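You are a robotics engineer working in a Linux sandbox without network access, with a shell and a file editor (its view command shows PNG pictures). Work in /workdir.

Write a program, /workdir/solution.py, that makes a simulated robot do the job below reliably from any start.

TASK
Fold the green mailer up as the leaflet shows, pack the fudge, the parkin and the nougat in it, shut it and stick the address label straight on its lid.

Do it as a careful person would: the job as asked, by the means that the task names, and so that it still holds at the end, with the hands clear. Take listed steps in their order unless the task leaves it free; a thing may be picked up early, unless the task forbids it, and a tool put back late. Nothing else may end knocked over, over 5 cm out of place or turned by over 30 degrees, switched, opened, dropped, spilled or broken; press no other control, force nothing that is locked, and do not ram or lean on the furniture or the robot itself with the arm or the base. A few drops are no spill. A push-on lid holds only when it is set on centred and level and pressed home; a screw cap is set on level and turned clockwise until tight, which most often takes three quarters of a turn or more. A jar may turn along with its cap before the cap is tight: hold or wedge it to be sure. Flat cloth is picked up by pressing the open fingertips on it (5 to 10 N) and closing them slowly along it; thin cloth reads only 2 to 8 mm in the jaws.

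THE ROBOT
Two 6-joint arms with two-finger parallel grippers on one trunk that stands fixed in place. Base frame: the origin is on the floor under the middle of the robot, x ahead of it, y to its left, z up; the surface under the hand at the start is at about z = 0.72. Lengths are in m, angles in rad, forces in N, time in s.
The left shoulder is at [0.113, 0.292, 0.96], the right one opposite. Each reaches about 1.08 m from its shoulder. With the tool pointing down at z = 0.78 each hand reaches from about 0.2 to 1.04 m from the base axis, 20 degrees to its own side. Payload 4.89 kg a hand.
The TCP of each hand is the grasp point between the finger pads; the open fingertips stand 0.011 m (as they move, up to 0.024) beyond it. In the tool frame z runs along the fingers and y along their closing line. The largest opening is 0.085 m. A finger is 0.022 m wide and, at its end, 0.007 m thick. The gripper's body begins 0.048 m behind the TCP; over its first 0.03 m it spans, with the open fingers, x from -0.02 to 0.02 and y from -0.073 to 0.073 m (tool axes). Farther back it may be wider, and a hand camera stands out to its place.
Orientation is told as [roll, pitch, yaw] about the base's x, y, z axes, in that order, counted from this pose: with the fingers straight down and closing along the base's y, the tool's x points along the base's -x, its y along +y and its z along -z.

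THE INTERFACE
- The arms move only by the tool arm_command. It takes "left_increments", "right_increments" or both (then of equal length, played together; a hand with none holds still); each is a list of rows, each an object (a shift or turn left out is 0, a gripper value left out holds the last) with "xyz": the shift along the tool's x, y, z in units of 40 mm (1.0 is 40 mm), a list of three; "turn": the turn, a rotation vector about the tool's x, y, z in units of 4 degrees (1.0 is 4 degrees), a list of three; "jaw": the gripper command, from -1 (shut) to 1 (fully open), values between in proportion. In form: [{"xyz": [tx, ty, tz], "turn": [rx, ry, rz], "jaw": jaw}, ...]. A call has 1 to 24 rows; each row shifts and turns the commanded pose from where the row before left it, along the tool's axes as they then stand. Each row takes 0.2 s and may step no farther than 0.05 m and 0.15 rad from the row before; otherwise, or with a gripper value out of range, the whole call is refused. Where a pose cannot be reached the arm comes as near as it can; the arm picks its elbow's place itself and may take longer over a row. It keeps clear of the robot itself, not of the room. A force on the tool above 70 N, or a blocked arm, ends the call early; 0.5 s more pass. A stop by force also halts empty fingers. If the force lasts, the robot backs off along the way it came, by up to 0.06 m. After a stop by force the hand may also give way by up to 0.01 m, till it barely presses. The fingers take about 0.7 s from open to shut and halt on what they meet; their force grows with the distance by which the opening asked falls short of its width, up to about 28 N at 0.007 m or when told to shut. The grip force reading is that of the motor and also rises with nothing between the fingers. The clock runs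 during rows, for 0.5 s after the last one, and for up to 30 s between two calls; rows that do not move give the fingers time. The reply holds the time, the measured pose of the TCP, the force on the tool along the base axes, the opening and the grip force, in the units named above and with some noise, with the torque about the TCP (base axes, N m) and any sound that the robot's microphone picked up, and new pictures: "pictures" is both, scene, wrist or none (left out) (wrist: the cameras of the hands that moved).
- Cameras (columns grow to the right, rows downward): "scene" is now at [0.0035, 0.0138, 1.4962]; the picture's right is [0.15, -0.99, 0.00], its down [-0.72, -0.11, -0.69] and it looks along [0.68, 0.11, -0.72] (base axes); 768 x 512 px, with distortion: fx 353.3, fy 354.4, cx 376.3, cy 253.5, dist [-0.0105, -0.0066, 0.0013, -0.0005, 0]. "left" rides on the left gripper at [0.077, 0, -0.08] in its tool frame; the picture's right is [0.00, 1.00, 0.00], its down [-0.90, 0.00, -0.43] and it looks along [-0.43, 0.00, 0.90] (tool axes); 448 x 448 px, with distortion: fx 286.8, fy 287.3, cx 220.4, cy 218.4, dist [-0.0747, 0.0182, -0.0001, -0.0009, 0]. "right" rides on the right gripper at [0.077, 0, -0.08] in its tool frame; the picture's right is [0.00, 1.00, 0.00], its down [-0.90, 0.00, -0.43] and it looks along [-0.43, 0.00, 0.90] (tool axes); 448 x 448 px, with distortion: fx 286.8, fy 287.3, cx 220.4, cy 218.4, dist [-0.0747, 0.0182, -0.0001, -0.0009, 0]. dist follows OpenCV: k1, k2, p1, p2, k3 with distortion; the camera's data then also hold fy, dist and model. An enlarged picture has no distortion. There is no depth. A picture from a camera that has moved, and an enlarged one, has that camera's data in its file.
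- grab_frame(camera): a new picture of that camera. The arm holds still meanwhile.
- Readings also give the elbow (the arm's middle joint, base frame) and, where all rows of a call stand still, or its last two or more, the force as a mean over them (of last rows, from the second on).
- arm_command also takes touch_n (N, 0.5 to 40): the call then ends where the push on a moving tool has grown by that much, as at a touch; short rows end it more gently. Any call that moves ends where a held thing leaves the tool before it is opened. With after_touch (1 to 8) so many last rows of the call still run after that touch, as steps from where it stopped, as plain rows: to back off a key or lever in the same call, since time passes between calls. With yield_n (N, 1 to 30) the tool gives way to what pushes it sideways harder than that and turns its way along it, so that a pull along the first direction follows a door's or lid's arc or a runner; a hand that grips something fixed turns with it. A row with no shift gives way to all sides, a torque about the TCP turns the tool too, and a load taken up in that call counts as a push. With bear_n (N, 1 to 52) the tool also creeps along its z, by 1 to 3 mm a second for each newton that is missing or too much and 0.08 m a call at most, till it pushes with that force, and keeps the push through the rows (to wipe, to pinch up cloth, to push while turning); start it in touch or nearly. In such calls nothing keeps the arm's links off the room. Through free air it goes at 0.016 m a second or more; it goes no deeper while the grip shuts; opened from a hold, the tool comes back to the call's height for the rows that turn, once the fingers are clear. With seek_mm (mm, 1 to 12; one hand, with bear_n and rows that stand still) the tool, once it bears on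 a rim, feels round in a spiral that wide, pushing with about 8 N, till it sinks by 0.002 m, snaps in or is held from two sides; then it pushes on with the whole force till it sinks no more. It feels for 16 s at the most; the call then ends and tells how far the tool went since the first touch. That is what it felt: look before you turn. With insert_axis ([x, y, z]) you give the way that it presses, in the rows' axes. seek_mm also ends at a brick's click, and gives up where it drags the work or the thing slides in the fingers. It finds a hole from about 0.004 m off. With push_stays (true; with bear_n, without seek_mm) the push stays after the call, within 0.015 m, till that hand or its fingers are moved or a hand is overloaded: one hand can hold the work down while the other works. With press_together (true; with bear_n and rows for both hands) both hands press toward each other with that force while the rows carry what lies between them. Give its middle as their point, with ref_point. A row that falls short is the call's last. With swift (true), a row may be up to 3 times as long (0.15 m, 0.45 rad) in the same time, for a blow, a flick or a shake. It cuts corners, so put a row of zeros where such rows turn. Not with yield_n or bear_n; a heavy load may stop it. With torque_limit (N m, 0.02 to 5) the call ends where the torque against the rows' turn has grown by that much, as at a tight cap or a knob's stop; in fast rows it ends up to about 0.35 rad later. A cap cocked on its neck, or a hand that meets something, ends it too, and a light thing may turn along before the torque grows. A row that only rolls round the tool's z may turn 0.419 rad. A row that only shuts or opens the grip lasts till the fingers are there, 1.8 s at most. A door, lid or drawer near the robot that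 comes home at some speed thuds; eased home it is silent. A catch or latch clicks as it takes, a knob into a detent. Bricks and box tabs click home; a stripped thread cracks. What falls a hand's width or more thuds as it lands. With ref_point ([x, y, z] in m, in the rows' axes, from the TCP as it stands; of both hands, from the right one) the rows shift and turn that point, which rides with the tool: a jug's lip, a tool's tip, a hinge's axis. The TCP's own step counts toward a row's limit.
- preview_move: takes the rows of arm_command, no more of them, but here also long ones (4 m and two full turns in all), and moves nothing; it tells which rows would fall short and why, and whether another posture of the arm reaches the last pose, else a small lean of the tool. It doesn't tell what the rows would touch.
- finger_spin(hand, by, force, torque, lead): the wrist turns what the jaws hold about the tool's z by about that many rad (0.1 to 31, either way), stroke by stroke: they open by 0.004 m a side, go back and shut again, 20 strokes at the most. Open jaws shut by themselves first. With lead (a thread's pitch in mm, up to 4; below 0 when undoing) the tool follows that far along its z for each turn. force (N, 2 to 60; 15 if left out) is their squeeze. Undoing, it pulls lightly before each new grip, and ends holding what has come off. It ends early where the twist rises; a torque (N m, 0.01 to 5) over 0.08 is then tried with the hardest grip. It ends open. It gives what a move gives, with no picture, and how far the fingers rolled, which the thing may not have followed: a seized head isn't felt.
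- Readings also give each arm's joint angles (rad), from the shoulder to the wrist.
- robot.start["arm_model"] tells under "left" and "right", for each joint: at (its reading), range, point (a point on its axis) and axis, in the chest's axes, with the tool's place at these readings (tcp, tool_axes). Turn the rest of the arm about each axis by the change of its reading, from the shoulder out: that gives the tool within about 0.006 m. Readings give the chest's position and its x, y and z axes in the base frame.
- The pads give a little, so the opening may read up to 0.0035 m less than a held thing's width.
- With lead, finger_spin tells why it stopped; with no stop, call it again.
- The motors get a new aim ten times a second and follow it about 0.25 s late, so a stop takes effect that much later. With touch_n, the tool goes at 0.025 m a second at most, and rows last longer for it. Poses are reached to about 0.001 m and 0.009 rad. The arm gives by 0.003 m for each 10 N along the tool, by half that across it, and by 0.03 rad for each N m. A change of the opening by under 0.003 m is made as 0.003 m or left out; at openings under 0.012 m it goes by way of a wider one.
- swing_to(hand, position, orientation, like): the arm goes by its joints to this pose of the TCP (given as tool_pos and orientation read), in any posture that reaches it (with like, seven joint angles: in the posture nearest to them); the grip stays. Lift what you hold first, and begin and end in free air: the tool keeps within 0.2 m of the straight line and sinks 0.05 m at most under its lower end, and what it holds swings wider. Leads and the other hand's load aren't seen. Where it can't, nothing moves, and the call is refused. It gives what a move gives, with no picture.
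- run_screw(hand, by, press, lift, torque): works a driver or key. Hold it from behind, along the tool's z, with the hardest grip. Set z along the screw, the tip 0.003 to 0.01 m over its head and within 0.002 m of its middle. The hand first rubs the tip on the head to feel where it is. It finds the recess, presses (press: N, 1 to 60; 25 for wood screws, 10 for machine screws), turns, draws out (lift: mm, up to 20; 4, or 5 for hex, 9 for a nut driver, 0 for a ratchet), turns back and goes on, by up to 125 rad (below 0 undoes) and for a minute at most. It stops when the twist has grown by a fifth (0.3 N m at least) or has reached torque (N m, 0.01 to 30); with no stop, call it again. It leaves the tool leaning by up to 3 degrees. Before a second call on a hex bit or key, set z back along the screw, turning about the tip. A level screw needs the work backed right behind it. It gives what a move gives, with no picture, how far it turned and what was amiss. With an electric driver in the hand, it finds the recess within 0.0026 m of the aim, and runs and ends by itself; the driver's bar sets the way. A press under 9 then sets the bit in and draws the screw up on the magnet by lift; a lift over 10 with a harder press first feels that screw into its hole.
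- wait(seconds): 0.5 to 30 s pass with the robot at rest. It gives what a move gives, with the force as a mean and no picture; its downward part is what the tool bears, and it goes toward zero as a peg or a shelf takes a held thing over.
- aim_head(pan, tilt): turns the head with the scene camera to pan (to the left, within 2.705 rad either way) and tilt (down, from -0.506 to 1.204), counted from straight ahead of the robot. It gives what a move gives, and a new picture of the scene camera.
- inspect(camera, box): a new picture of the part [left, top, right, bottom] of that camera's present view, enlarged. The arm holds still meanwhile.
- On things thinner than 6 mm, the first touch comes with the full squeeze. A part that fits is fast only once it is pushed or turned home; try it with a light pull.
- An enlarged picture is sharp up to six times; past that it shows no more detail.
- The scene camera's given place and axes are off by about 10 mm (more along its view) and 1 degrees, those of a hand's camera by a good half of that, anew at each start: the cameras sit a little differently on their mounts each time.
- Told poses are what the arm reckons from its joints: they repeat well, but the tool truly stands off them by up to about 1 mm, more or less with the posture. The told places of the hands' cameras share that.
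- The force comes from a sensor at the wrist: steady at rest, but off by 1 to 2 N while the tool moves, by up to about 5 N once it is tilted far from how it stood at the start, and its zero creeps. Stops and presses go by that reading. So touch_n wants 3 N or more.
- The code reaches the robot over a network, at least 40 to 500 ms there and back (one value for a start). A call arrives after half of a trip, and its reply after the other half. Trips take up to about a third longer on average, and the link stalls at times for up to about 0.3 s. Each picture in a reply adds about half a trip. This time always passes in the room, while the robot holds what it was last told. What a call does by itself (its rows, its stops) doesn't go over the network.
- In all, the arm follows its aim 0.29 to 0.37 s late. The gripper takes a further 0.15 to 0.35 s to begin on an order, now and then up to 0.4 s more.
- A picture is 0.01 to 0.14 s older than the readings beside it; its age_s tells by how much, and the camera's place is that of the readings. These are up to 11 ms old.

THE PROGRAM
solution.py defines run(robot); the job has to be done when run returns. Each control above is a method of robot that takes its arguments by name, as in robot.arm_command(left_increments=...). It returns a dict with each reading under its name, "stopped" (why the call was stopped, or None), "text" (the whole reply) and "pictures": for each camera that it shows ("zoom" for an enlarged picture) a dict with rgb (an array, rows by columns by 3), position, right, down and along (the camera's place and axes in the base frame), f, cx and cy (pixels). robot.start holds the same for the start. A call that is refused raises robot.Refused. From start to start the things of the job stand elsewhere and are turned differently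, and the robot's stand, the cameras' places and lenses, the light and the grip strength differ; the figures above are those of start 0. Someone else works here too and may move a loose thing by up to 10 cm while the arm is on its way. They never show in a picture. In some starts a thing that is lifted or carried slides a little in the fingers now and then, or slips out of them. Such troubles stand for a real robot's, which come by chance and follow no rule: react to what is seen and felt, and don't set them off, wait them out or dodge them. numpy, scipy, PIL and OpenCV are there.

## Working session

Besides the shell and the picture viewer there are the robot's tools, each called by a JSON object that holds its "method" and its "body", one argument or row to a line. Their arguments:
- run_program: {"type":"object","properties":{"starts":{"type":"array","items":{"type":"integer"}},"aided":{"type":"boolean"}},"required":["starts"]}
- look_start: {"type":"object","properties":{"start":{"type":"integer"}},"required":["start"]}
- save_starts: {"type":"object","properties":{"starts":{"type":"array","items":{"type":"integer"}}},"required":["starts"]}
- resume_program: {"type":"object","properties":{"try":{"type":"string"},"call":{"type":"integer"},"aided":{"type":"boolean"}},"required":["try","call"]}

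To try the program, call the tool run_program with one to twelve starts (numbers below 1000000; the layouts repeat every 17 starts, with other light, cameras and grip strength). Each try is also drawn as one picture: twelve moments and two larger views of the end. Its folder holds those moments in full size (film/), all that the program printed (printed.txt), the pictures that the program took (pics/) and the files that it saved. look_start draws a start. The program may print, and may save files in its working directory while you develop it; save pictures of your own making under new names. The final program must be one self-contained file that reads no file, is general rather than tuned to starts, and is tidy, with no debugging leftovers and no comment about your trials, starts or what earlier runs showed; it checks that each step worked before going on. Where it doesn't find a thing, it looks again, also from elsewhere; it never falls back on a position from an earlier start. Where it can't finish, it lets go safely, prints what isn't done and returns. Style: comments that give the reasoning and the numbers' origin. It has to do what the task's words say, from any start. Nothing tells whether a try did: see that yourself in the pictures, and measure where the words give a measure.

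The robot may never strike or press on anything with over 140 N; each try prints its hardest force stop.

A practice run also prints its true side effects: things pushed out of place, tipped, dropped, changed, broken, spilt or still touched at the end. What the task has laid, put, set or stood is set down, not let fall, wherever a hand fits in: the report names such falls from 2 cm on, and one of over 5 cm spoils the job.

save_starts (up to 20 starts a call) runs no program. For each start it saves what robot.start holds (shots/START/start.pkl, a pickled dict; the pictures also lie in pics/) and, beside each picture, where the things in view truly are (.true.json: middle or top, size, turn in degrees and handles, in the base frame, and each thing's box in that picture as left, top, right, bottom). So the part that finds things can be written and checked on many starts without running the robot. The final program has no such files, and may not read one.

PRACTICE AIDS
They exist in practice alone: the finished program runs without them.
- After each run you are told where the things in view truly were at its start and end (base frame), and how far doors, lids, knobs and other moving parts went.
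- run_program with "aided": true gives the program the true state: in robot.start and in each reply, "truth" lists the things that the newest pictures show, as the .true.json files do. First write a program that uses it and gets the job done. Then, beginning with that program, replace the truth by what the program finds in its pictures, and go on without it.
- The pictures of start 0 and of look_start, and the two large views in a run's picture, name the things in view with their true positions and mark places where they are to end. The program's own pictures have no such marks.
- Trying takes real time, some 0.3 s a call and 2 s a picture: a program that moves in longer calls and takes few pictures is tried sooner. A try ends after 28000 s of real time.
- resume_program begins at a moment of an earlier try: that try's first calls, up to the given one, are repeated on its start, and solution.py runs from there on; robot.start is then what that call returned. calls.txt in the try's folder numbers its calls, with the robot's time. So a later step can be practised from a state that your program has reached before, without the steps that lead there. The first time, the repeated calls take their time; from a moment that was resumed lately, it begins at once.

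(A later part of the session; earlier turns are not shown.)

```bash
cd /workdir; cat src/things.py; cat tmp/e6.py; cat tmp/e4.py
```

```text
# ---------------------------------------------------------------------------
# The sweets, the label and the free table
# ---------------------------------------------------------------------------

SWEETS = {'fudge': (95., 52.), 'parkin': (88., 55.), 'nougat': (85., 48.)}     # length and width
SWEET_HEIGHT = 16.
LABEL = (100., 92.)         # x along its print; y from the barcode, which overhangs the feeder, to the blue band
FEEDER_TOP = TABLE + 75


def block(length, width, *heights):
    return np.array([(x * length / 2, y * width / 2, z) for z in heights for x, y in ((1, 1), (-1, 1), (-1, -1), (1, -1))])


def fit_blocks(view, mask, corners, z):
    """Fit a block that stands at height z to each patch of the mask that has about its
    size.  Its picture is convex, so it is compared by how far it extends in each of 24
    directions.  Yields the mean misfit in mm and the frame."""
    ways = np.array([level(angle)[:2] for angle in range(0, 360, 15)]).T
    count, labels, stats, centres = cv2.connectedComponentsWithStats(mask.astype(np.uint8))
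    for number in 1 + np.nonzero(stats[1:, cv2.CC_STAT_AREA] > 40)[0]:
        middle = view.on_level(centres[number][None], z + corners[:, 2].mean())[0]
        scale = view.focus / np.linalg.norm(middle - view.place()[0])
        if not 0.6 < np.hypot(*stats[number, 2:4]) / scale / np.ptp(corners[:, 0]) < 3:
            continue
        extent = (pixels_of(labels == number) @ ways).max(0) + 0.3

        def misfit(values):
            return ((view.project(Frame(vec(*values[:2], z), values[2]).to_world(corners)) @ ways).max(0) - extent) / scale
        best = min((optimize.least_squares(misfit, (*middle[:2], yaw), loss='soft_l1', max_nfev=20) for yaw in (0, 45, 90, 135)),
                   key=lambda fit: fit.cost)
        yield abs(best.fun).mean(), Frame(vec(*best.x[:2], z), best.x[2])


def without_specks(mask):
    square = np.ones((3, 3), np.uint8)
    return cv2.morphologyEx(cv2.morphologyEx(mask.astype(np.uint8), cv2.MORPH_CLOSE, square), cv2.MORPH_OPEN, square) > 0


def wrapper_mask(view, name):
    """Thresholds about half way from the wood to each wrapper's colour.  Glare moves
    colours toward white, so the fudge is told from the wood by its hue about white."""
    red, blue = view.red, view.blue
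    mask = {'fudge': (blue < 0.03) & (red > -0.33) & (red + 0.25 < 0.27 * (0.45 - blue)) & (view.light > -0.9),
            'parkin': red > 0.42,
            'nougat': (blue > 0.3) & ((red + 0.5 * blue > 0.17) | view.clipped) & (red < 0.35) & (view.light > -0.9)}[name]
    return without_specks(mask)


def label_mask(view):
    return (view.light > -0.15) & (view.blue > 0.22) & (view.red < -0.08) & (view.red > -0.55)


def patches(view, mask, z):
    """The places, at height z, of the mask's largest patches that are within the hands' range."""
    count, _, stats, centres = cv2.connectedComponentsWithStats(mask.astype(np.uint8))
    order = [number for number in 1 + np.argsort(-stats[1:, cv2.CC_STAT_AREA]) if 25 < stats[number, cv2.CC_STAT_AREA]]
    places = view.on_level(centres[order], z)
    sizes = np.sqrt(stats[order, cv2.CC_STAT_AREA]) * np.linalg.norm(places - view.place()[0], axis=1) / view.focus
    return places[(abs(places[:, :2] - (680, 0)) < (400, 720)).all(1) & (sizes < 110)][:4]


def find_sweet(view, name, z=TABLE):
    fits = list(fit_blocks(view, wrapper_mask(view, name), block(*SWEETS[name], 0, SWEET_HEIGHT), z))
    misfit, frame = min(fits, key=lambda fit: fit[0], default=(99, None))
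    return frame if misfit < 2.5 else None


def find_label(view, z=FEEDER_TOP):
    """The label is the white patch of its size with a blue band 36 mm from its middle."""
    band = np.array([(x, 36, 0) for x in range(-42, 43, 2)])

    def blueness(frame):
        return view.sample(view.blue - view.red, view.project(frame.to_world(band))).mean()
    for misfit, frame in sorted(fit_blocks(view, label_mask(view), block(*LABEL, 0), z), key=lambda fit: fit[0]):
        other, label = sorted((Frame(frame.origin, wrap(frame.yaw + half)) for half in (0, 180)), key=blueness)
        if misfit < 2.5 and blueness(label) > blueness(other) + 0.25:
            return label
    return None


def hanging_label(view, place):
    """Where a label that hangs with its far edge on the lid, near this place, will come
    to lie.  The hand hides part of it, but not its blue band, which is 89 mm long."""
    blue = view.on_level(pixels_of(without_specks((view.blue > 0.8) & (view.red < -0.7))), place.origin[2] + 4)
    blue = place.to_local(blue[np.linalg.norm(blue - place.at(0, 33), axis=1) < 75])
    middle, sides, angle = cv2.minAreaRect(np.float32(blue[:, :2]))
    if abs(max(sides) - 89) > 5 or min(sides) > 18:
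        return None
    band = Frame(place.at(*middle), place.yaw + wrap(angle, 90) - 1)
    return Frame(band.at(0, -33.3), band.yaw)


def sweet_points(sweet, name):
    """Points all over a sweet's underside."""
    return sweet.to_world(list(product(*[np.linspace(-size / 2, size / 2, 7) for size in SWEETS[name]], [0])))


class Room:
    """The table from above in cells of 5 mm: how far each is from the nearest thing.
    The sweets that are given count as loose, and have a map of their own."""
    X, Y = np.meshgrid(np.arange(100, 1300, 5.), np.arange(-900, 900, 5.), indexing='ij')
    CELLS = np.dstack([X, Y, np.full_like(X, TABLE)])

    def __init__(self, view, box, sweets=()):
        pixels = view.project(self.CELLS)
        red, blue, light, green = (view.sample(image, pixels) for image in (view.red, view.blue, view.light, view.green))
        wood = view.inside(pixels) & (abs(red + 0.2 * blue) < 0.11) & (blue < 0.27) & (light > -1.2) & (green < 0.5)
        loose = np.zeros_like(wood)
        for sweet in sweets:    # 55 mm to its corners, and its top hides 20 mm more of the table
            loose |= (np.linalg.norm(self.CELLS - sweet.origin, axis=2) < 80) & (green < 0.5) & ~wood
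        blank = self.to_blank([box]) <= 10
        flat = ~without_specks(~wood & (green < 0.5) & ~blank & ~loose)
        self.front = self.X[np.argmax(flat[:, abs(self.Y[0]) < 250].mean(1) > 0.8), 0]    # the table's near edge
        # The mailer may overhang the near edge, but not as far as the robot's trunk.
        self.to_things = self.distances(~(flat | (self.X < self.front + 20)) | (self.X < 185))
        self.to_anything = self.distances(without_specks(~wood & ~loose))
        self.to_sweets = self.distances(without_specks(loose))

    @staticmethod
    def distances(taken):
        return 5 * ndimage.distance_transform_edt(~taken) if taken.any() else np.full(taken.shape, 1e3)

    def to_blank(self, frames):
        """The distances from all that the flat blank covers at these frames."""
        return self.distances(np.any([panel_at(frame.to_local(self.CELLS)) >= 0 for frame in frames], axis=0))

    def at(self, points, distances):
        cells = np.round((points[..., :2] - (self.X[0, 0], self.Y[0, 0])) / 5).astype(int)
        row, column = np.moveaxis(np.clip(cells, 0, np.array(self.X.shape) - 1), -1, 0)
        return distances[row, column]

    def free_shift(self, outline, aim, distances):
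        """A straight shift of 120 mm, about the way of aim, on which this outline meets nothing."""
        def merit(angle):
            return min(*[self.at(outline + far * level(heading(aim) + angle), distances).min() for far in range(20, 121, 10)], 15) - abs(angle) / 10
        return 120 * level(heading(aim) + max(range(-70, 71, 10), key=merit))

    def ways(self, start, goal):
        """Ways to slide the blank from one frame to another, the roomiest first.
        A way has one stop and shares the turn among its legs."""
        first, change = vec(*start.at(*MIDDLE)[:2], start.yaw), wrap(goal.yaw - start.yaw)
        knots = np.array([
            [first, (x, y, start.yaw + before * total), (x, y, start.yaw + after * total), (*goal.at(*MIDDLE)[:2], start.yaw + total)]
            for x in np.arange(max(400, self.front + 130), 740, 40) for y in range(-200, 300, 40)
            for before, after in ((0, 0), (0, 0.5), (0, 1), (0.25, 0.75), (0.5, 0.5), (0.5, 1), (1, 1))
            for total in (change, change - np.copysign(360, change)) if abs(total) < 230])
        places = knots[:, :-1, None] + np.linspace(0, 1, 21)[1:, None] * np.diff(knots, axis=1)[:, :, None]
        x, y = (RIM[RIM_CUT][::4] - MIDDLE).T[:2]
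        px, py, yaw = np.moveaxis(places.reshape(len(knots), -1, 3, 1), 2, 0)
        rim = np.stack([px + cos(yaw) * x - sin(yaw) * y, py + sin(yaw) * x + cos(yaw) * y], -1)
        room, spare = (self.at(rim, distances).min(-1) for distances in (self.to_things, self.to_sweets))
        length = np.linalg.norm(np.diff(knots, axis=1) * (1, 1, 3), axis=2).sum(1)
        # Near its start the blank has only the room that it was given.
        merit = (np.minimum(room[:, 4:].min(1), 30) + np.minimum(room.min(1), 10) + 0.3 * np.minimum(room, 35).mean(1)
                 + 0.3 * np.minimum(spare.min(1), 30) + 0.2 * np.minimum(spare, 30).mean(1) - length / 100)
        for best in np.argsort(-merit)[:400]:
            yield [Frame(Frame(vec(x, y, TABLE), yaw).at(*-MIDDLE), yaw) for x, y, yaw in places[best, :, 1::2].reshape(-1, 3)]


class Eyes:
    """Takes pictures and keeps what is known of each camera."""

    def __init__(self, arms):
        self.arms = arms
        self.errors = {camera: np.zeros(6) for camera in ('scene', *HANDS)}
        self.woods = {}
        start = arms.reading['pictures']
        self.scene = self.view(start['scene'], 'scene')

    def view(self, picture, camera):
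        view = View(picture, camera, self.errors[camera], self.woods.get(camera, self.woods.get('scene')))
        self.woods[camera] = view.wood
        return view

    def grab(self, camera):
        return self.view(self.arms.call('grab_frame', camera=camera)['pictures'][camera], camera)

    def zoom(self, points, margin=40.):
        """An enlarged picture of the scene camera that holds these points."""
        pixels = self.scene.project(np.vstack([points + margin * way for way in np.vstack([np.eye(3), -np.eye(3)])]))
        size = self.scene.size
        half = size * np.clip((np.ptp(pixels, axis=0) / size).max(), 0.17, 1) / 2
        middle = np.clip((pixels.min(0) + pixels.max(0)) / 2, half, size - half)
        box = [int(round(value)) for value in (*(middle - half), *(middle + half))]
        return self.view(self.arms.call('inspect', camera='scene', box=box)['pictures']['zoom'], 'scene')
import sys; sys.path.insert(0,'tmp')
from e4 import *
items=[s for s in pickle.load(open('tmp/sweets.pkl','rb')) if s['kind']!='look']
T=(0,80,160,190,220)
def one(s):
    r=[]
    for t in T:
        v=View(gain(s['pic'],t or s['med'],s['med']),'left',s['errors']['left'],s['wood']); m,f=raw_find(v,s['name'],s['z']); r.append(m)
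    return r
M=np.array(Pool(2).map(one,items))
for name in SWEETS:
    for kind in('pick','slid','pack'):
        a=M[[s['name']==name and s['kind']==kind for s in items]]; print(name,kind,len(a),'missed',(a>2.5).sum(0),'worst passed',np.where(a>2.5,0,a).max(0).round(1))
ims=[]
order=np.argsort(-M[:,:4].max(1))[:12]
for i in order:
    s=items[i]; t=T[np.argmax(M[i,:4])] or s['med']; q=gain(s['pic'],t,s['med']); v=View(q,'left',s['errors']['left'],s['wood']); m=wrapper_mask(v,s['name'])
    c=v.project(s['ref']+8*UP).astype(int); im=q['rgb'][:,:,::-1].copy()
    cs,_=cv2.findContours(m.astype(np.uint8),1,1); cv2.drawContours(im,cs,-1,(255,0,0),1)
    im=cv2.getRectSubPix(im,(220,260),tuple(map(float,c))); cv2.putText(im,f"{s['p'][14:16]} {t:.0f} {M[i,:4].max():.1f}",(3,14),0,.5,(0,0,255),1); ims.append(im)
cv2.imwrite('tmp/a.png',np.vstack([np.hstack(ims[:6]),np.hstack(ims[6:])]))
import sys,glob,pickle,numpy as np,re
sys.path.insert(0,'/workdir')
import solution as S
from solution import *
from multiprocessing import Pool
fs=S.__dict__
class J: pass
def gain(p,target,med):
    g=((target/255)**2.2)/((med/255)**2.2); q=dict(p); q['rgb']=(255*np.clip((p['rgb']/255.)**2.2*g,0,1)**(1/2.2)).astype(np.uint8); return q
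def raw_find(view,name,z):
    fits=list(fit_blocks(view,wrapper_mask(view,name),block(*SWEETS[name],0,SWEET_HEIGHT),z))
    return min(fits,key=lambda f:f[0],default=(99,None))
def one(d):
    out=[]; log=open(d+'/log.txt').read()
    med={c:np.median(pickle.load(open(sorted(glob.glob(d+f'/snaps/*_{c}.pkl'))[0],'rb'))['pic']['rgb'][...,1]) for c in('left','scene')}
    for n,name,cam,z in re.findall(r"\*\* \[(\d+)\] find_sweet: \('(\w+)', '(\w+)', \('\[ *\S+ +\S+ +(\S+?) *\]",log):
        if cam!='left': continue
        p=glob.glob(d+f'/snaps/{int(n):03d}_*')[0]; s=pickle.load(open(p,'rb')); kind=p.split('grab-')[1].split('-')[0].split('_')[0]
        ref=raw_find(View(s['pic'],cam,s['errors'][cam],s['wood']),name,float(z))[1]; r=[]
        for t in(80,160,190,220,250):
            v=View(gain(s['pic'],t,med[cam]),cam,s['errors'][cam],s['wood']); m,f=raw_find(v,name,float(z))
            r.append(np.linalg.norm(f.origin-ref.origin) if m<2.5 else 99)
        out.append((name,kind,r))
    return out
if __name__=='__main__':
    R=sum(Pool(6).map(one,sorted(glob.glob('runs/066_*'))),[])
    for name in SWEETS:
        for kind in sorted({k for _,k,_ in R}):
            a=np.array([r for n,k,r in R if n==name and k==kind])
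            if len(a): print(name,kind,len(a),'missed',(a==99).sum(0),'max err',np.where(a==99,0,a).max(0).round(1))
```

```bash
cd /workdir; cat src/pack.py
```

```text
# ---------------------------------------------------------------------------
# The sweets and the label, and the job as a whole
# ---------------------------------------------------------------------------

# Sweets are carried just over the others, and lifted over the wall only at the last.
LOW, OVER_WALL = TABLE + 30, TABLE + 90
LANE = 265.                 # this far left of the mailer's middle, gripper and camera pass the lid's wing
LID_TOP = 75.
LABEL_SHIFT = 18.           # the leaflet shows the label this far right of the lid's middle
# The hand comes to the label 32 degrees from level; any flatter, and the forearm
# would meet the table.
LABEL_DIP = 32.
LABEL_FELT = 0.15           # shut jaws read more than this with the label between them


def sweet_grip(sweet, name, yaw):
    """The left hand's grip: at the middle, where the sweet's weight does not twist it,
    and with the tips 4 mm up.  The hand leans 7 degrees toward its camera, which keeps
    its body 12 mm clear of the open lid."""
    return tip_pose(sweet.origin + 4 * UP, yaw, SWEETS[name][1], 7, yaw + 180)


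def label_grip(label, flip, back=15., opening=0.):
    """The right hand's grip on the label's near right corner, or drawn back from it."""
    tip = label.at(36, -15.3 - back * cos(LABEL_DIP), back * sin(LABEL_DIP))
    return tip_pose(tip, label.yaw + flip, 0, 90 - LABEL_DIP, label.yaw - 90).jaws(opening)


def peeled(label, flip):
    """That grip with the label's right third curled up.  Peeled from its side like this
    it comes off with no force, whereas a straight pull tips the feeder."""
    return label_grip(label, flip).turned(label.at(LABEL[0] / 6, 0), label.way(0, -14))


class Job(Folder):
    def __init__(self, robot):
        super().__init__(robot)
        self.goal = None        # where the mailer is folded
        self.packed = []
        self.unseen = None      # where a hand's camera last missed what the head had found

    def confirmed(self, thing, close):
        """A thing's frame after a hand's close look.  If that shows nothing, the head has
        to look again; if it finds the thing at the same place, the hand's camera is dazzled."""
        if close is None and (self.unseen is None or np.linalg.norm(thing.origin - self.unseen) > 5):
            self.unseen = thing.origin
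            raise Missed('it is no longer there')
        return close or thing

    # -- the sweets ---------------------------------------------------------

    def find_sweet(self, name):
        """Each patch of its colour is looked at enlarged, and else by the left hand from above."""
        for view in self.overviews():
            guesses = patches(view, wrapper_mask(view, name), TABLE + SWEET_HEIGHT / 2)
            closer = chain((self.eyes.zoom(guess[None], 90) for guess in guesses),
                           (self.look_down('left', guess) for guess in guesses))
            for guess, close in zip([*guesses, *guesses], closer):
                sweet = find_sweet(close, name, self.floor_at(guess))
                if sweet:
                    return sweet
        raise Failed(f'the {name} is not to be seen')

    def floor_at(self, point):
        """The height of what a sweet lies on at this point."""
        x, y, _ = abs(self.box.to_local(point))
        if x < 35 and y < 45:
            return TABLE + CARD + SWEET_HEIGHT * len(self.packed)
        return TABLE + CARD * (x < HALF_LENGTH and y < HALF_DEPTH)

    def can_grip(self, name, sweet):
        grip = sweet_grip(sweet, name, wrist_yaw('left', sweet.origin, sweet.yaw, 180)).jaws(SWEETS[name][1] + 18)
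        return min(clearance('left', grip.shifted(z * UP), self.box, self.folds) for z in (0, 60, 120)) > 0

    def draw_out(self, name, sweet):
        """Slide a sweet that can't be gripped where it lies: toward the middle of the mailer
        if it has fallen into it, and else toward the free table on its left."""
        if self.floor_at(sweet.origin) > TABLE:
            by = (self.box.origin - sweet.origin) * (1, 1, 0)
        else:
            self.park()
            room = Room(self.eyes.grab('scene'), self.box, [sweet])
            by = room.free_shift(sweet_points(sweet, name), self.goal.at(-380, 100) - sweet.origin, room.to_anything)
        self.slide('left', sweet.origin + SWEET_HEIGHT * UP, by, 8)

    def pick(self, name, sweet):
        """Grip a sweet across its width and lift it a little."""
        arms, width = self.arms, SWEETS[name][1]
        for _ in range(ATTEMPTS):
            if not self.can_grip(name, sweet):
                self.draw_out(name, sweet)
                raise Missed('it had to be drawn out')
            yaw = wrist_yaw('left', sweet.origin, sweet.yaw, 180)
            arms.travel({'left': sweet_grip(sweet, name, yaw).jaws(OPEN).at_height(CLEAR)}, CLEAR)
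            before, sweet = sweet, self.confirmed(sweet, find_sweet(self.eyes.grab('left'), name, sweet.origin[2]))
            if np.linalg.norm(sweet.origin - before.origin) < 15:
                break
        grip = sweet_grip(sweet, name, yaw + wrap(sweet.yaw - yaw, 180))
        arms.go('left', grip.jaws(width + 18).shifted(40 * UP))
        self.come_down('left', grip.jaws(width + 18))
        arms.jaws('left', width - 5)
        if abs(arms.opening('left') - width + 1) > 3 or arms.go('left', arms.aim['left'].shifted(12 * UP), step=10):
            arms.jaws('left', width + 18)
            raise Missed('the grip did not take')

    def carry(self, name, *poses):
        arms, width = self.arms, SWEETS[name][1]
        if arms.go('left', *[pose.jaws(width - 5) for pose in poses], step=35, swing=6) or arms.opening('left') < width - 4:
            raise Missed('it slipped from the fingers')

    def set_down(self, name, pose, *by_way_of):
        self.carry(name, *by_way_of, pose.shifted(8 * UP))
        self.arms.feel('left', -11 * UP, 3, 1)
        self.arms.jaws('left', SWEETS[name][1] + 12)
        self.arms.go('left', self.arms.aim['left'].shifted(30 * UP))

    def move_aside(self, name, sweet, way):
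        """Lay a sweet on a free spot of the table, left of the goal and off the blank's way."""
        self.park()
        room = Room(self.eyes.grab('scene'), self.box, [sweet])
        spots = self.goal.to_world(list(product(range(-330, -700, -20), range(-80, 320, 20), [0])))
        free = np.minimum(room.at(spots, room.to_anything), room.at(spots, room.to_blank([self.goal, *way])) - 15)
        spot = spots[np.argmax(np.minimum(free, 90) - np.linalg.norm(spots - sweet.origin, axis=1) / 20 - 99 * (spots[:, 0] > 830))]
        self.pick(name, sweet)
        put = sweet_grip(Frame(spot, 0), name, wrist_yaw('left', spot, self.arms.aim['left'].yaw, 180))
        self.carry(name, self.arms.aim['left'].at_height(LOW), put.at_height(LOW))
        self.set_down(name, put)

    def lay_ready(self, name):
        """Make sure that a sweet lies where the hands that fold pass it, and where the lid
        will neither hide it nor bar the way to it."""
        for _ in range(ATTEMPTS + 2):
            sweet = self.find_sweet(name)
            x, y, _ = self.goal.to_local(sweet_points(sweet, name)).T
            if self.goal.to_local(sweet.origin)[0] < -LANE and ((x < -300) | (y > 110)).all():
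                return
            try:
                self.move_aside(name, sweet, [])
            except Missed:
                self.withdraw()
        raise Failed(f'the {name} is in the way')

    def bring_beside(self, name):
        """Carry the sweet round the lid's wing to the left wall, and see that the mailer is still there."""
        def beside(x, y):
            return sweet_grip(Frame(self.box.at(x, y), 0), name, self.box.yaw + 90).at_height(LOW)
        low = self.arms.aim['left'].at_height(LOW)
        x, _, _ = self.box.to_local(low.tip)
        self.carry(name, low, low.shifted(self.box.way(min(0, -LANE - x), 0)), beside(-LANE, 10))
        self.check()
        self.carry(name, beside(-200, -4))

    def slid(self, name):
        """How far the sweet has slid lengthwise between the fingers.  One that has
        tipped does not fit its level outline; it would hang down and catch the wall."""
        pose = self.arms.aim['left']
        held = find_sweet(self.eyes.grab('left'), name, pose.tip[2] - 4)
        if held is None or np.linalg.norm((held.origin - pose.tip)[:2]) > 12:
            raise Missed('it has tipped in the fingers')
        return (held.origin - pose.tip) @ level(pose.yaw)

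    def put_in(self, name):
        """The sweets are stacked in the middle, where neither the wings nor the tuck meet
        them: those leave 162 by 101 mm free, from 4 mm behind the middle."""
        arms = self.arms
        self.pick(name, self.find_sweet(name))
        if abs(self.box.to_local(arms.aim['left'].tip)[0]) > HALF_LENGTH:
            self.bring_beside(name)
        place = Frame(self.box.at(0, 4, CARD + SWEET_HEIGHT * len(self.packed)), self.box.yaw + 90)
        put = sweet_grip(place, name, place.yaw).shifted(-self.slid(name) * level(place.yaw))
        self.set_down(name, put, arms.aim['left'].at_height(OVER_WALL), put.at_height(OVER_WALL))
        put = put.jaws(OPEN)
        arms.go('left', put.at_height(OVER_WALL), put.at_height(CLEAR).shifted(self.box.way(0, -14)))
        sweet = find_sweet(self.eyes.grab('left'), name, place.origin[2])
        arms.go('left', arms.aim['left'].shifted(self.box.way(-LANE, -20)))
        if sweet is None or (abs(place.to_local(sweet.origin)[:2]) > (9, 15)).any() or abs(wrap(sweet.yaw - place.yaw, 180)) > 10:
            raise Missed('it does not lie square on the stack')

    def pack(self, name):
        for _ in range(ATTEMPTS + 2):
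            try:
                self.put_back()
                self.put_in(name)
                self.packed.append(name)
                return
            except Missed:
                self.withdraw()
                self.see()
        raise Failed(f'the {name} is not in the mailer')

    # -- the label ----------------------------------------------------------

    def find_label(self):
        for view in self.overviews():
            for guess in patches(view, label_mask(view), FEEDER_TOP):
                label = find_label(self.eyes.zoom(guess[None], 90))
                if label:
                    return label
        raise Failed('the label is not to be seen')

    def peel_label(self, place):
        """Take the label off the feeder; returns the grip's flip."""
        arms, label = self.arms, self.find_label()
        flip = next((flip for flip in (180, 0) if reaches('right', peeled(label, flip), *[
            label_grip(at, flip, back).shifted(z * UP) for at in (label, place) for back in (15, 55) for z in (0, 80)])), None)
        if flip is None:
            raise Failed('the label is out of reach')
        for _ in range(ATTEMPTS):
            arms.travel({'right': label_grip(label, flip, 70, OPEN).shifted(70 * UP)}, TABLE + 200)
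            before, label = label, self.confirmed(label, find_label(self.eyes.grab('right')))
            if gap_between(label, before) < 15:
                break
        arms.go('right', label_grip(label, flip, 55, 50))
        arms.settle('right')
        self.come_down('right', label_grip(label, flip, 15, 50))
        arms.jaws('right', 0)
        grip, slack = arms.aim['right'], arms.force('right')
        if arms.opening('right') > LABEL_FELT:
            arms.insist('right', peeled(label, flip), swing=2)
            arms.insist('right', peeled(label, flip).shifted(6 * UP), step=1)
            if (slack - arms.force('right'))[2] < 6:
                arms.insist('right', grip.shifted(30 * UP), step=8, swing=4)
                arms.insist('right', grip.shifted(80 * UP), step=20)
                return flip
            arms.insist('right', grip, swing=2)
        arms.jaws('right', 50)
        arms.go('right', label_grip(label, flip, 70, 50))
        raise Missed('it did not come off')

    def lay_label(self, place, flip):
        """The label sticks where it first lies flat, so it is lowered just once.  Until
        then only its far edge slides on the lid, and it can be put straight."""
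        arms = self.arms
        arms.insist('right', label_grip(place, flip).shifted(80 * UP), step=20, swing=4)
        arms.settle('right')
        aim = place
        for _ in range(ATTEMPTS):
            arms.insist('right', label_grip(aim, flip).shifted(20 * UP), step=5, swing=2)
            label = hanging_label(self.eyes.zoom(place.origin[None], 110), place)
            if label is None and arms.opening('right') < LABEL_FELT:
                raise Failed('the label slipped from the fingers')
            if label is None or gap_between(label, place) < 6:
                break
            aim = Frame(place.to_world(label.to_local(aim.origin)), aim.yaw + wrap(place.yaw - label.yaw))
        arms.insist('right', label_grip(aim, flip), step=5)
        arms.travel({'left': tip_pose(place.at(-8, 18, 25), place.yaw, 0, 20, place.yaw + 180)}, CLEAR)
        arms.go('left', arms.aim['left'].shifted(-15 * UP))
        arms.press('left', 6)
        arms.jaws('right', 12)
        arms.insist('right', label_grip(aim, flip, 55, 12), step=5)
        arms.let_up('left')
        self.park('right')
        for x, y in product((-33, 0, 33), (31, 0, -31)):
            arms.go('left', tip_pose(place.at(x, y, 6), place.yaw + 90))
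            arms.feel('left', -14 * UP, 6)
            arms.go('left', arms.aim['left'].at_height(place.origin[2] + 8))

    def stick_label(self):
        for _ in range(ATTEMPTS):
            place = Frame(self.box.at(LABEL_SHIFT, 0, LID_TOP), self.box.yaw)
            try:
                flip = self.peel_label(place)
                break
            except Missed:
                self.withdraw()
                self.see()
        else:
            raise Failed('the label does not come off the feeder')
        self.lay_label(place, flip)
        view = self.see()
        label = find_label(view, place.origin[2])
        if label is None or gap_between(label, place) > 12:
            raise Failed('the label is not straight on the lid')

    # -- the job ------------------------------------------------------------

    def workplace(self):
        """Where the mailer is folded: square in front of the robot, or as far left as it
        takes to give the right hand room beside the feeder.  It is then turned so that
        the right hand still reaches the tuck, and set so that the table is under its flaps."""
        room = Room(self.eyes.grab('scene'), self.box)
        beside = np.array(list(product(range(100, 320, 10), range(-100, 200, 10), [0])))
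        goals = [Frame(vec(max(480, room.front + 80 + 0.8 * y), y, TABLE), SQUARE - y / 6) for y in range(0, 151, 10)]
        return max(goals, key=lambda goal: min(room.at(goal.to_world(beside), room.to_things).min(), 20))

    def make_room(self):
        """Clear the workplace and the way to it of sweets, and bring the front wall within
        reach.  Returns the plan for sliding the mailer there."""
        for _ in range(3 * ATTEMPTS):
            sweets = {name: self.find_sweet(name) for name in SWEETS}
            self.park()
            room = Room(self.eyes.grab('scene'), self.box, sweets.values())
            plan = plan_drag(self.box, room.ways(self.box, self.goal))
            way = [Frame(self.box.at(0, -40), self.box.yaw), *(plan[0] if plan else next(room.ways(self.box, self.goal)))]
            swept = room.to_blank(way)
            hindering = [name for name in SWEETS if room.at(sweet_points(sweets[name], name), swept).min() < 10]
            try:
                if hindering:
                    self.move_aside(hindering[0], sweets[hindering[0]], way)
                elif 'front' not in self.folds and plan_front(self.box)[0] < 10:
                    middle = self.box.at(*MIDDLE)
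                    by = room.free_shift(self.box.to_world(RIM[RIM_CUT]), self.goal.at(*MIDDLE) - middle, room.to_things)
                    self.slide(HANDS[int(middle[1] < 0)], middle + CARD * UP, by, 20)
                else:
                    return plan
            except Missed:
                self.withdraw()
            self.see()
        raise Failed('there is no room to fold the mailer')

    def put_back(self):
        """Slide the mailer back to its place if someone has moved it."""
        if gap_between(self.box, self.goal) > 35:
            self.drag(plan_drag(self.box, [[self.goal]], -60))      # beside the sweets
            self.see()

    def work(self, step, done, trouble, **expected):
        self.achieve(lambda: (self.put_back(), step()), done, trouble, **expected)

    def find_mailer(self):
        self.calibrate()
        self.goal = self.workplace()

    def front_wall(self):
        self.achieve(lambda: (self.make_room(), self.raise_front()), lambda: self.folds['front'] > 72,
                     'the front wall does not stay up', front=82)

    def square_up(self):
        self.achieve(lambda: self.drag(self.make_room()), lambda: gap_between(self.box, self.goal) < 15,
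                     'the mailer does not follow the hand')
        for name in SWEETS:
            self.lay_ready(name)

    def back_wall(self):
        self.work(self.raise_back, lambda: self.folds['back'] > 68, 'the back wall does not stay up', back=80, lid=0)

    def ears(self, hand):
        ears = {f'{hand} {wall} ear': 85 for wall in ('front', 'back')}
        self.work(partial(self.fold_ears, hand), lambda: min(self.folds[name] for name in ears) > 72,
                  'an ear does not stay in', **ears)

    def side_wall(self, hand):
        self.arms.clicks = 0
        self.work(partial(self.fold_side, hand), lambda: hand in self.locked, 'a side wall does not lock')

    def wing(self, hand):
        self.work(partial(self.fold_wing, hand), lambda: self.folds[hand + ' wing'] > 88, 'a wing does not stay in',
                  **{hand + ' wing': 97})

    def tuck(self):
        self.work(partial(self.work_lid, self.crease_tuck), lambda: self.folds.get('tuck', 0) > 32,
                  'the tuck does not stay bent')

    def lid(self):
        def step():
            if self.folds['lid'] > 15:
                self.work_lid(self.reopen_lid)
            if self.folds['tuck'] < 32:
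                self.work_lid(self.crease_tuck)
            self.work_lid(self.shut_lid)
        self.work(step, lambda: self.folds['lid'] > SHUT, 'the lid does not stay shut')

    def steps(self):
        return [('finding the mailer', self.find_mailer),
                ('the front wall', self.front_wall),
                ('turning the mailer', self.square_up),
                ('the back wall', self.back_wall),
                *[(f'the {hand} ears', partial(self.ears, hand)) for hand in HANDS],
                *[(f'the {hand} side', partial(self.side_wall, hand)) for hand in HANDS[::-1]],
                *[(f'packing the {name}', partial(self.pack, name)) for name in SWEETS],
                *[(f'the {hand} wing', partial(self.wing, hand)) for hand in HANDS],
                ('the tuck', self.tuck),
                ('shutting the lid', self.lid),
                ('the label', self.stick_label)]
```

```bash
cd /workdir; cat src/vision.py; cat src/bench.py; cat src/main.py
```

```text
# ---------------------------------------------------------------------------
# Pictures
# ---------------------------------------------------------------------------

class View:
    """One picture without distortion, its camera's place, and its colours.

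    Colours are told as log(R/G) and log(B/G) less those of the table's wood in the
    same picture, which cancels the light and the camera's cast.  On that scale white
    lies at (-0.25, 0.45), the card at (-0.8, 0.2), the parkin at (0.9, 0.1), the nougat
    at (0.1, 0.55) and the fudge at (-0.1, -0.9)."""

    def __init__(self, picture, camera, error, wood=None):
        self.camera, self.error = camera, error
        self.told = 1000 * np.array(picture['position']), np.array([picture[k] for k in ('right', 'down', 'along')])
        self.focus, self.centre = picture['f'], vec(picture['cx'], picture['cy'])
        rgb = picture['rgb']
        if 'dist' in picture:
            lens, plain = (np.array([[self.focus, 0, picture['cx']], [0, fy, picture['cy']], [0, 0, 1]])
                           for fy in (picture['fy'], self.focus))
            rgb = cv2.undistort(rgb, lens, np.array(picture['dist']), None, plain)
        self.size = vec(*rgb.shape[1::-1])
        self.clipped = rgb[..., 0] > 245    # truly redder than it reads
        red, green, blue = cv2.split(np.log(cv2.GaussianBlur(rgb.astype(np.float32), (0, 0), 0.6) + 8))
        colours = np.dstack([red - green, blue - green, green])
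        table = self.sample(colours, self.project(TABLE_GRID))
        table = table[(table[:, 0] - table[:, 1] > 0.4) & (table[:, 0] > 0.1) & (table[:, 2] > 4)]
        self.wood = np.median(table, axis=0) if len(table) > 60 or wood is None else wood
        self.red, self.blue, self.light = cv2.split(colours - self.wood)
        # 0 on the wood, 1 on the card
        self.green = np.clip(np.minimum(-self.red / 0.7, (0.55 - self.blue) / 0.22), 0, 1)
        other = (self.green < 0.6) & ((self.blue > 0.3) | (self.light < -1.3))
        other = cv2.morphologyEx(other.astype(np.uint8), cv2.MORPH_OPEN, np.ones((7, 7), np.uint8))
        self.screened = cv2.dilate(other, np.ones((9, 9), np.uint8)).astype(np.float32)   # by an arm, say

    def place(self, error=None):
        """The camera's position and axes, put right by its error on the mount: a
        shift and a turn in its own axes."""
        error = self.error if error is None else error
        position, axes = self.told
        return position + error[:3] @ axes, turn(error[3:]) @ axes

    def project(self, points, error=None):
        position, axes = self.place(error)
        seen = (points - position) @ axes.T
        return self.centre + self.focus * seen[..., :2] / np.maximum(seen[..., 2:], 1)

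    def on_level(self, pixels, z):
        position, axes = self.place()
        rays = np.c_[(pixels - self.centre) / self.focus, np.ones(len(pixels))] @ axes
        return position + rays * (z - position[2]) / np.minimum(rays[:, 2:], -1e-3)

    def inside(self, pixels, margin=0):
        return ((pixels >= margin) & (pixels <= self.size - 1 - margin)).all(-1)

    @staticmethod
    def sample(image, pixels):
        flat = np.clip(pixels, -9, 9999).reshape(1, -1, 2).astype(np.float32)
        parts = [cv2.remap(image, flat[:, i:i + 30000], None, cv2.INTER_LINEAR) for i in range(0, flat.shape[1], 30000)]
        return np.concatenate(parts, 1).reshape(pixels.shape[:-1] + image.shape[2:])


# The part of the table that the hands reach.
TABLE_GRID = np.array([(x, y, TABLE) for x in range(350, 1000, 10) for y in range(-600, 600, 10)])


def _blank_map():
    """The number of the panel (from 1) at each mm of the flat blank."""
    image = np.zeros((700, 700), np.uint8)
    for number, (_, outline) in enumerate(PANELS.values(), 1):
        cv2.fillPoly(image, [np.int32(16 * (outline[:, :2] + 350))], number, shift=4)
    return image


BLANK_MAP = _blank_map()


def panel_at(points):
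    column, row = np.moveaxis(np.clip(np.round(points[..., :2]) + 350, 0, 699).astype(int), -1, 0)
    return BLANK_MAP[row, column] - 1.


def _rim():
    """Points every 6 mm round each panel: the panel's number, the point, the way
    outward, and whether the card is cut there (or only creased)."""
    found = []
    for number, (_, outline) in enumerate(PANELS.values()):
        for a, b in zip(outline, np.roll(outline, -1, 0)):
            count = int(np.linalg.norm(b - a) / 6)
            found += [(number, a + (i + 0.5) / count * (b - a), np.cross(unit(b - a), UP)) for i in range(count)]
    number, point, outward = map(np.array, zip(*found))
    return number, point, outward, panel_at(point + 1.4 * outward) < 0


RIM_PANEL, RIM, RIM_OUT, RIM_CUT = _rim()


def folded(folds, panel, points):
    """Where these points of the blank, on the panels so numbered, lie in the mailer."""
    rotations, shifts = map(np.array, zip(*panel_frames(folds).values()))
    return np.einsum('nij,nj->ni', rotations[panel], points) + shifts[panel]


def clearance(hand, pose, box, folds):
    """Room between an arm and what stands up of the mailer; negative if the pose can't be reached."""
    if not reaches(hand, pose):
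        return -1e3
    rim, balls = folded(folds, RIM_PANEL, RIM), arm_balls(hand, pose)
    rim = box.to_world(rim[rim[:, 2] > 10])
    return (np.linalg.norm(rim[:, None] - balls[:, :3], axis=2) - balls[:, 3]).min(initial=1e3)


class Outline:
    """The points of the mailer's rim at which a picture should turn from green to
    something else: its silhouette, and the cut edges, which show the brown core."""

    def __init__(self, view, box, folds):
        self.view = view
        rotations, shifts = map(np.array, zip(*panel_frames(folds).values()))
        eye = box.to_local(view.place()[0])

        def turned(vectors):
            return np.einsum('nij,nj->ni', rotations[RIM_PANEL], vectors)

        def hits(points):
            """How far toward each point its ray meets each panel; inf if it does not."""
            start = np.einsum('kij,ki->kj', rotations, eye - shifts)[:, None]
            ray = (points - eye) @ rotations
            part = -start[..., 2] / np.where(ray[..., 2], ray[..., 2], 1e-9)
            met = panel_at(start + part[..., None] * ray) == np.arange(len(PANELS))[:, None]
            return np.where(met & (part > 0), part, np.inf)

        normal, outward = rotations[RIM_PANEL, :, 2], turned(RIM_OUT)
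        sight = eye - turned(RIM) - shifts[RIM_PANEL]
        distance = np.linalg.norm(sight, axis=1)
        sight /= distance[:, None]
        facing = (normal * sight).sum(1)
        flat = RIM + CARD / 2 * (np.outer(np.sign(facing), UP) + RIM_OUT * ~RIM_CUT[:, None] / 2)   # creases bulge
        points = turned(flat) + shifts[RIM_PANEL]
        across = np.cross(np.cross(normal, outward), sight) * np.sign(facing)[:, None]
        across /= np.linalg.norm(across, axis=1, keepdims=True)
        hidden = hits(points - 2 * across).min(0) < 1 - (2 + 4 / np.maximum(abs(facing), 0.3)) / distance
        walled_in = ['ear' in name and folds.get(name.split()[0] + ' inner', 0) > 45 for name in PANELS]
        hidden |= np.array(walled_in)[RIM_PANEL]
        cut = RIM_CUT * CARD * (outward * sight).sum(1) * view.focus / distance > 1.5
        bare = np.isinf(hits(points + 2.5 * across).min(0)) & np.isinf(hits(points + 6 * across).min(0))
        pixels = view.project(box.to_world(points))
        keep = (~hidden & (cut | bare) & (abs(facing) > 0.08) & view.inside(pixels, 6)
                & (view.sample(view.screened, pixels) == 0))
        self.panel, self.flat, self.pixels = RIM_PANEL[keep], flat[keep], pixels[keep]
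        normals = view.project(box.to_world(points + across))[keep] - self.pixels
        self.normals = normals / np.linalg.norm(normals, axis=1, keepdims=True)
        self.scale = view.focus / distance[keep]    # pixels to the mm

    def search(self, reach):
        """Look up to reach mm across the outline for the steepest drop of green;
        keeps how many pixels off it lies and how clear it is (0 to 1)."""
        reach = max(2., reach * np.median(self.scale))
        offsets = np.arange(-reach - 1.5, reach + 1.6, 0.5)
        across = self.pixels[:, None] + offsets[:, None] * self.normals[:, None]
        along = self.normals[:, None, ::-1] * (1, -1)
        profile = np.mean([self.view.sample(self.view.green, across + k * along) for k in (-3, -1, 1, 3)], axis=0)
        drop = profile[:, :-4] - profile[:, 4:]
        best = np.argmax((drop * (1 - 0.5 * (offsets[2:-2] / (reach + 1)) ** 2))[:, 1:-1], axis=1) + 1
        before, peak, after = (drop[np.arange(len(best)), best + k] for k in (-1, 0, 1))
        self.off = offsets[best + 2] + np.clip(0.25 * (after - before) / np.maximum(2 * peak - before - after, 1e-3), -0.5, 0.5)
        self.clear = np.clip((peak - 0.08) / 0.2, 0, 1)
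        return self

    def misfit(self, box, folds, error):
        """How many pixels the edges that were found lie off those of this state."""
        points = box.to_world(folded(folds, self.panel, self.flat))
        return ((self.view.project(points, error) - self.pixels) * self.normals).sum(1) - self.off

    def matched(self, reach=3.):
        """For each point, how well (0 to 1) an edge is seen within reach of it."""
        if not len(self.panel):
            return np.zeros(0)
        self.search(reach)
        return self.clear * (abs(self.off) < np.maximum(1.9, reach * self.scale))

    def agreement(self, reach=3.):
        """The part of the outline that the picture bears out."""
        return self.matched(reach).sum() / max(len(self.panel), 30)


def fit_mailer(views, box, folds, free=(), reaches=(12, 8, 5, 3, 2, 2), apart=None):
    """Move the mailer's model, with the folds named in free, until its outline lies on
    the edges in the views; they are sought within each of the reaches (mm) in turn.
    With apart, where each view alone puts the mailer, the cameras' errors are fitted too."""
    cameras = sorted({view.camera for view in views}) if apart else []
    errors = {view.camera: view.error for view in views}
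    first = np.concatenate([box.origin[:2], [box.yaw], [folds.get(name, 0) for name in free], np.zeros(6 * len(cameras))])
    # What is not seen stays near where it was thought to be; the cameras' figures are the robot's.
    spread = np.concatenate([(20, 20, 5), np.full(len(free), 3.)] + [(10, 10, 10, 1, 1, 1)] * len(cameras))

    def state(values):
        found = dict(zip(cameras, values[3 + len(free):].reshape(-1, 6)))
        return (Frame(vec(*values[:2], TABLE), values[2]), {**folds, **dict(zip(free, values[3:]))}, {**errors, **found})

    def misfit(values):
        box, folds, errors = state(values)
        return np.concatenate([outline.misfit(box, folds, errors[outline.view.camera]) for outline in outlines])

    values = first
    for reach in reaches:
        box, folds, _ = state(values)
        outlines = [Outline(view, own, folds) for view, own in zip(views, apart or [box] * len(views))]
        outlines = [outline.search(reach) for outline in outlines if len(outline.panel)]
        if not outlines:
            break
        clear = np.concatenate([outline.clear for outline in outlines])
        tolerance = np.concatenate([np.maximum(0.6, (30 if apart else reach / 3) * outline.scale) for outline in outlines])
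        now = misfit(values)
        slopes = np.array([misfit(values + 0.05 * row) - now for row in np.eye(len(values))]).T / 0.05
        step = np.zeros(len(values))
        for _ in range(4):      # Gauss-Newton with Cauchy weights
            weighted = slopes.T * clear / (1 + ((now + slopes @ step) / tolerance) ** 2)
            step = -np.linalg.solve(weighted @ slopes + np.diag(spread ** -2.), weighted @ now + (values - first) / spread ** 2)
        values, apart = values + step, None
        for view in views:
            view.error = state(values)[2][view.camera]
    return state(values)[:2]


def silhouette(view, box, folds):
    """The pixels that the mailer covers, at a quarter of the picture's size."""
    canvas = np.zeros(view.green[::4, ::4].shape, np.uint8)
    for name, (rotation, shift) in panel_frames(folds).items():
        pixels = view.project(box.to_world(PANELS[name][1] @ rotation.T + shift))
        cv2.fillPoly(canvas, [np.int32(4 * np.clip(pixels, -4e3, 4e3))], 1, shift=4)
    return canvas > 0


def largest(mask):
    count, labels, stats, _ = cv2.connectedComponentsWithStats(mask.astype(np.uint8))
    return labels == (1 + np.argmax(stats[1:, cv2.CC_STAT_AREA]) if count > 1 else -1)


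def pixels_of(mask):
    return np.argwhere(mask)[:, ::-1].astype(float)


def best_fold(view, box, folds, name):
    """The angle of this crease at which most edges are seen and fewest are missed."""
    def score(angle):
        return (Outline(view, box, {**folds, name: angle}).matched() - 0.5).sum() + 4 * (angle == folds[name])
    return max([folds[name], *range(0, 115, 3)], key=score)


def coverage(view):
    """A function that tells how much green, less how much table, a state of the mailer covers."""
    gain = np.where(view.green > 0.5, 1, view.screened - 1)[::4, ::4]
    return lambda box, folds: gain[silhouette(view, box, folds)].sum()


def cover_mailer(view, folds, guesses):
    """Of the places near these guesses, that where the mailer covers the green best."""
    covered = coverage(view)

    def frame(values):
        return Frame(vec(*values[:2], TABLE), values[2])

    def cost(values):
        return -covered(frame(values), folds)
    simplex = np.vstack([np.zeros(3), np.diag((25, 25, 6))])
    fits = [optimize.minimize(cost, first, method='Nelder-Mead', options={'initial_simplex': first + simplex, 'xatol': 0.7, 'fatol': 99})
            for first in sorted((vec(*box.origin[:2], box.yaw) for box in guesses), key=cost)[:3]]
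    return frame(min(fits, key=lambda fit: fit.fun).x)


def search_mailer(view, folds, yaws=range(-180, 180, 10)):
    """Where the mailer roughly stands: on the largest patch of green (the leaflet's
    drawings are smaller), turned so that it covers it best.  None if there is no green."""
    patch = largest(ndimage.binary_closing(view.green > 0.5, iterations=2))[::4, ::4]
    if patch.sum() < 20:
        return None

    def middle(mask):
        return view.on_level(4 * pixels_of(mask), TABLE).mean(0) if mask.any() else spot

    def centred(yaw):
        box = Frame(spot, yaw)
        for _ in range(3):
            box = Frame(box.origin + 0.85 * (spot - middle(silhouette(view, box, folds))), yaw)
        return box
    spot = middle(patch)
    return cover_mailer(view, folds, map(centred, yaws))


# ---------------------------------------------------------------------------
# What all steps share: looking at the mailer, holding it, trying again
# ---------------------------------------------------------------------------

CLEAR = TABLE + 140         # fingertips pass over the walls, the sweets and the feeder
PARK = {hand: tip_pose(vec(400, -520 * SIDE[hand], TABLE + 300), 0) for hand in HANDS}    # out of the camera's way
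ATTEMPTS = 4


def within_reach(hand, pose):
    """The pose, drawn toward the middle of the hand's range as far as it takes."""
    way = (vec(450, -300 * SIDE[hand], 0) - pose.tcp) * (1, 1, 0)
    return next(option for option in (pose.shifted(t * way) for t in np.linspace(0, 1, 21)) if reaches(hand, option))


class Bench:
    def __init__(self, robot):
        self.arms = Arms(robot)
        self.eyes = Eyes(self.arms)
        self.box = None     # the mailer's frame
        self.folds = {}     # the angle of each crease that has been worked
        self.locked = set()     # the sides whose tabs have clicked home
        self.loose = {}     # where the creases of a side that is under way would spring back to

    def park(self, *hands):
        away = {hand: PARK[hand] for hand in hands or HANDS if np.linalg.norm(self.arms.aim[hand].tcp - PARK[hand].tcp) > 10}
        if away:
            self.arms.travel(away, CLEAR)

    def withdraw(self):
        """Set down what the hands hold, end any press, and get them out of the way."""
        arms = self.arms
        for hand in HANDS:
            if arms.holds(hand):
                arms.feel(hand, (TABLE + 2 - arms.aim[hand].tip[2]) * UP)
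                arms.jaws(hand, arms.opening(hand) + 15)
            arms.let_up(hand)
        self.park()

    def look_down(self, hand, point, spin=0., height=300.):
        """A picture of the hand's camera from over this point."""
        tip = vec(*point[:2], TABLE + height)
        self.arms.travel({hand: within_reach(hand, tip_pose(tip, wrist_middle(hand, tip) + spin, OPEN))}, tip[2])
        return self.eyes.grab(hand)

    def overviews(self):
        """Pictures of the table: from the head, then from each hand in turn."""
        self.park()
        yield self.eyes.grab('scene')
        for hand in HANDS:
            view = self.look_down(hand, vec(650, -300 * SIDE[hand]), height=340)
            self.park()
            yield view

    def picture(self, box, *states):
        return self.eyes.zoom(box.to_world(np.vstack([mailer_points(folds) for folds in states])))

    def find_blank(self):
        for view in self.overviews():
            box = search_mailer(view, {})
            if box:
                box, _ = fit_mailer([view], box, {})
                if Outline(view, box, {}).agreement(12) > 0.7:    # loosely: the camera's error is not known yet
                    return box
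        raise Failed('the mailer is not to be seen')

    def calibrate(self):
        """The cameras sit up to 10 mm and 1 degree off on their mounts, and the folding
        needs 2 mm.  The flat blank is their target.  A hand that sees it with its wrist
        turned both ways tells its true place, a picture from further aside its true
        turn, and these give the head's error.  So one hand's three pictures are enough."""
        for _ in range(ATTEMPTS):
            box = self.find_blank()
            views = [self.picture(box, {})]
            places = [fit_mailer(views, box, {})[0]]
            for hand in HANDS:
                for spin, aside in ((-80, 0), (80, 0), (0, 150)):
                    view = self.look_down(hand, box.at(*MIDDLE) - aside * vec(0.6, 0.8 * SIDE[hand], 0), spin)
                    place, _ = fit_mailer([view], cover_mailer(view, {}, [box]), {})
                    if Outline(view, place, {}).agreement(12) > 0.7:    # not dazzled
                        views.append(view)
                        places.append(place)
                self.park(hand)
            self.box, _ = fit_mailer(views, places[0], {}, apart=places)
            # If the blank was moved meanwhile, the pictures do not agree with each other.
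            again, _ = fit_mailer([self.picture(box, {})], places[0], {})
            agreement = min(Outline(view, self.box, {}).agreement(2) for view in views)
            if len(views) > 3 and gap_between(again, places[0]) < 1.5 and agreement > 0.6:
                self.eyes.errors.update({view.camera: view.error for view in views})
                return
        raise Failed('the pictures of the blank do not agree')

    def see(self, **expected):
        """Park the hands and find the mailer again: where it was, or else anywhere.
        The creases named have been worked, and should rest at these angles."""
        self.park()
        expected.update(self.loose)
        hoped = {**self.folds, **expected}
        free = set(expected) if self.locked else {'front', 'back', 'lid', *expected} & set(hoped)
        yaws = self.box.yaw + np.arange(-60, 61, 10)    # once shut, it looks the same from behind
        guesses = (search_mailer(view, folds, yaws) for view in self.overviews() for folds in (hoped, self.folds))
        for guess in filter(None, chain([self.box], guesses)):
            view = self.picture(guess, hoped, self.folds)
            box, folds = fit_mailer([view], guess, hoped, free)
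            for name in expected:
                folds[name] = best_fold(view, box, folds, name)
            box, folds = fit_mailer([view], box, folds, free)
            if Outline(view, box, folds).agreement() > 0.62:
                self.box, self.folds = box, folds
                return view
        raise Failed('the mailer is not to be seen')

    def check(self):
        """A glance past the arms: is the mailer still in its place?"""
        view = self.picture(self.box, self.folds)
        box, _ = fit_mailer([view], self.box, self.folds, reaches=(6, 4, 3, 2))
        if gap_between(box, self.box) > 6 or Outline(view, box, self.folds).agreement() < 0.5:
            raise Missed('the mailer has been moved')
        self.box = box

    def achieve(self, step, done, trouble, **expected):
        """Do a step, and look whether it is done; if not, do it again."""
        for _ in range(ATTEMPTS):
            try:
                step()
                self.see(**expected)
            except Missed:
                self.withdraw()
                self.see(**{name: self.folds.get(name, 0) for name in expected})
            if done():
                return
        raise Failed(trouble)

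    def come_down(self, hand, pose):
        """Come down to a pose from above, softly, in case something is in the way."""
        if self.arms.go(hand, pose, touch_n=7.):
            raise Missed('the hand met something')

    def onto_mailer(self, hand, pose):
        """Go over the pose, see that the mailer has not been moved, and come down."""
        self.arms.travel({hand: raised(hand, pose, max(CLEAR - 40, pose.tip[2] + 30))}, CLEAR)
        self.check()
        self.come_down(hand, pose)

    def pin(self, hand, pose, force):
        self.onto_mailer(hand, pose.shifted(10 * UP))
        if not self.arms.press(hand, force):
            raise Missed('the mailer was not under the hand')
        self.check()

    def slide(self, hand, spot, by, force):
        """Press on a thing at this spot and draw it along the table.  The fingers lean
        the way that it goes, as far as they must to reach and to clear the mailer."""
        poses = (tip_pose(spot, wrist_yaw(hand, spot, heading(by), period), 0, lean, heading(by), -UP)
                 for lean in range(0, 51, 10) for period in (180, 360))
        pose = next((pose for pose in poses if min(clearance(hand, pose.shifted(z * UP), self.box, self.folds) for z in (0, 60)) > 0), None)
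        if pose is None:
            raise Failed('a thing lies out of reach')
        self.arms.travel({hand: pose.shifted(40 * UP)}, CLEAR)
        if self.arms.feel(hand, -44 * UP):
            pressed = self.arms.aim[hand].shifted(-force / 2 * UP)
            self.arms.go(hand, pressed, pressed.shifted(by), step=8)
        self.arms.let_up(hand)


def run(robot):
    job = Job(robot)
    to_do = job.steps()
    try:
        while to_do:
            to_do[0][1]()
            to_do.pop(0)
    except Exception as trouble:    # whatever went wrong, the hands must not stay on the work
        print(f'Stopped: {trouble}.  Not done: ' + ', '.join(name for name, _ in to_do) + '.')
        with suppress(Failed, Missed, robot.Refused):
            job.withdraw()
```

```bash
cd /workdir; time python3 tmp/e6.py; ls runs/066_start39/snaps | grep -E '^36[0-9]|^37[0-2]'
```

```text
fudge pick 18 missed [0 1 0 0 3] worst passed [2.5 1.5 1.3 0.6 0.5]
fudge slid 12 missed [0 0 0 0 1] worst passed [2.2 2.2 1.2 1.4 1.6]
fudge pack 12 missed [1 0 1 0 0] worst passed [1.9 2.2 1.8 2.  1.3]
parkin pick 16 missed [0 0 0 1 2] worst passed [1.4 1.5 1.5 1.4 1.2]
parkin slid 12 missed [0 0 0 0 0] worst passed [0.7 0.7 0.7 0.7 0.8]
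parkin pack 12 missed [0 0 0 0 0] worst passed [0.8 1.  0.8 0.7 0.7]
nougat pick 17 missed [0 0 0 0 0] worst passed [1.1 1.1 1.1 1.  0.6]
nougat slid 11 missed [0 0 0 0 0] worst passed [1.1 1.2 1.1 1.1 1. ]
nougat pack 11 missed [0 0 0 0 0] worst passed [1.4 1.3 1.4 1.4 1.3]
360_grab-pick-pack_left.pkl
366_zoom-picture-check_scene.pkl
368_grab-slid-pack_left.pkl
real	0m13.240s
user	0m23.096s
sys	0m0.351s
```

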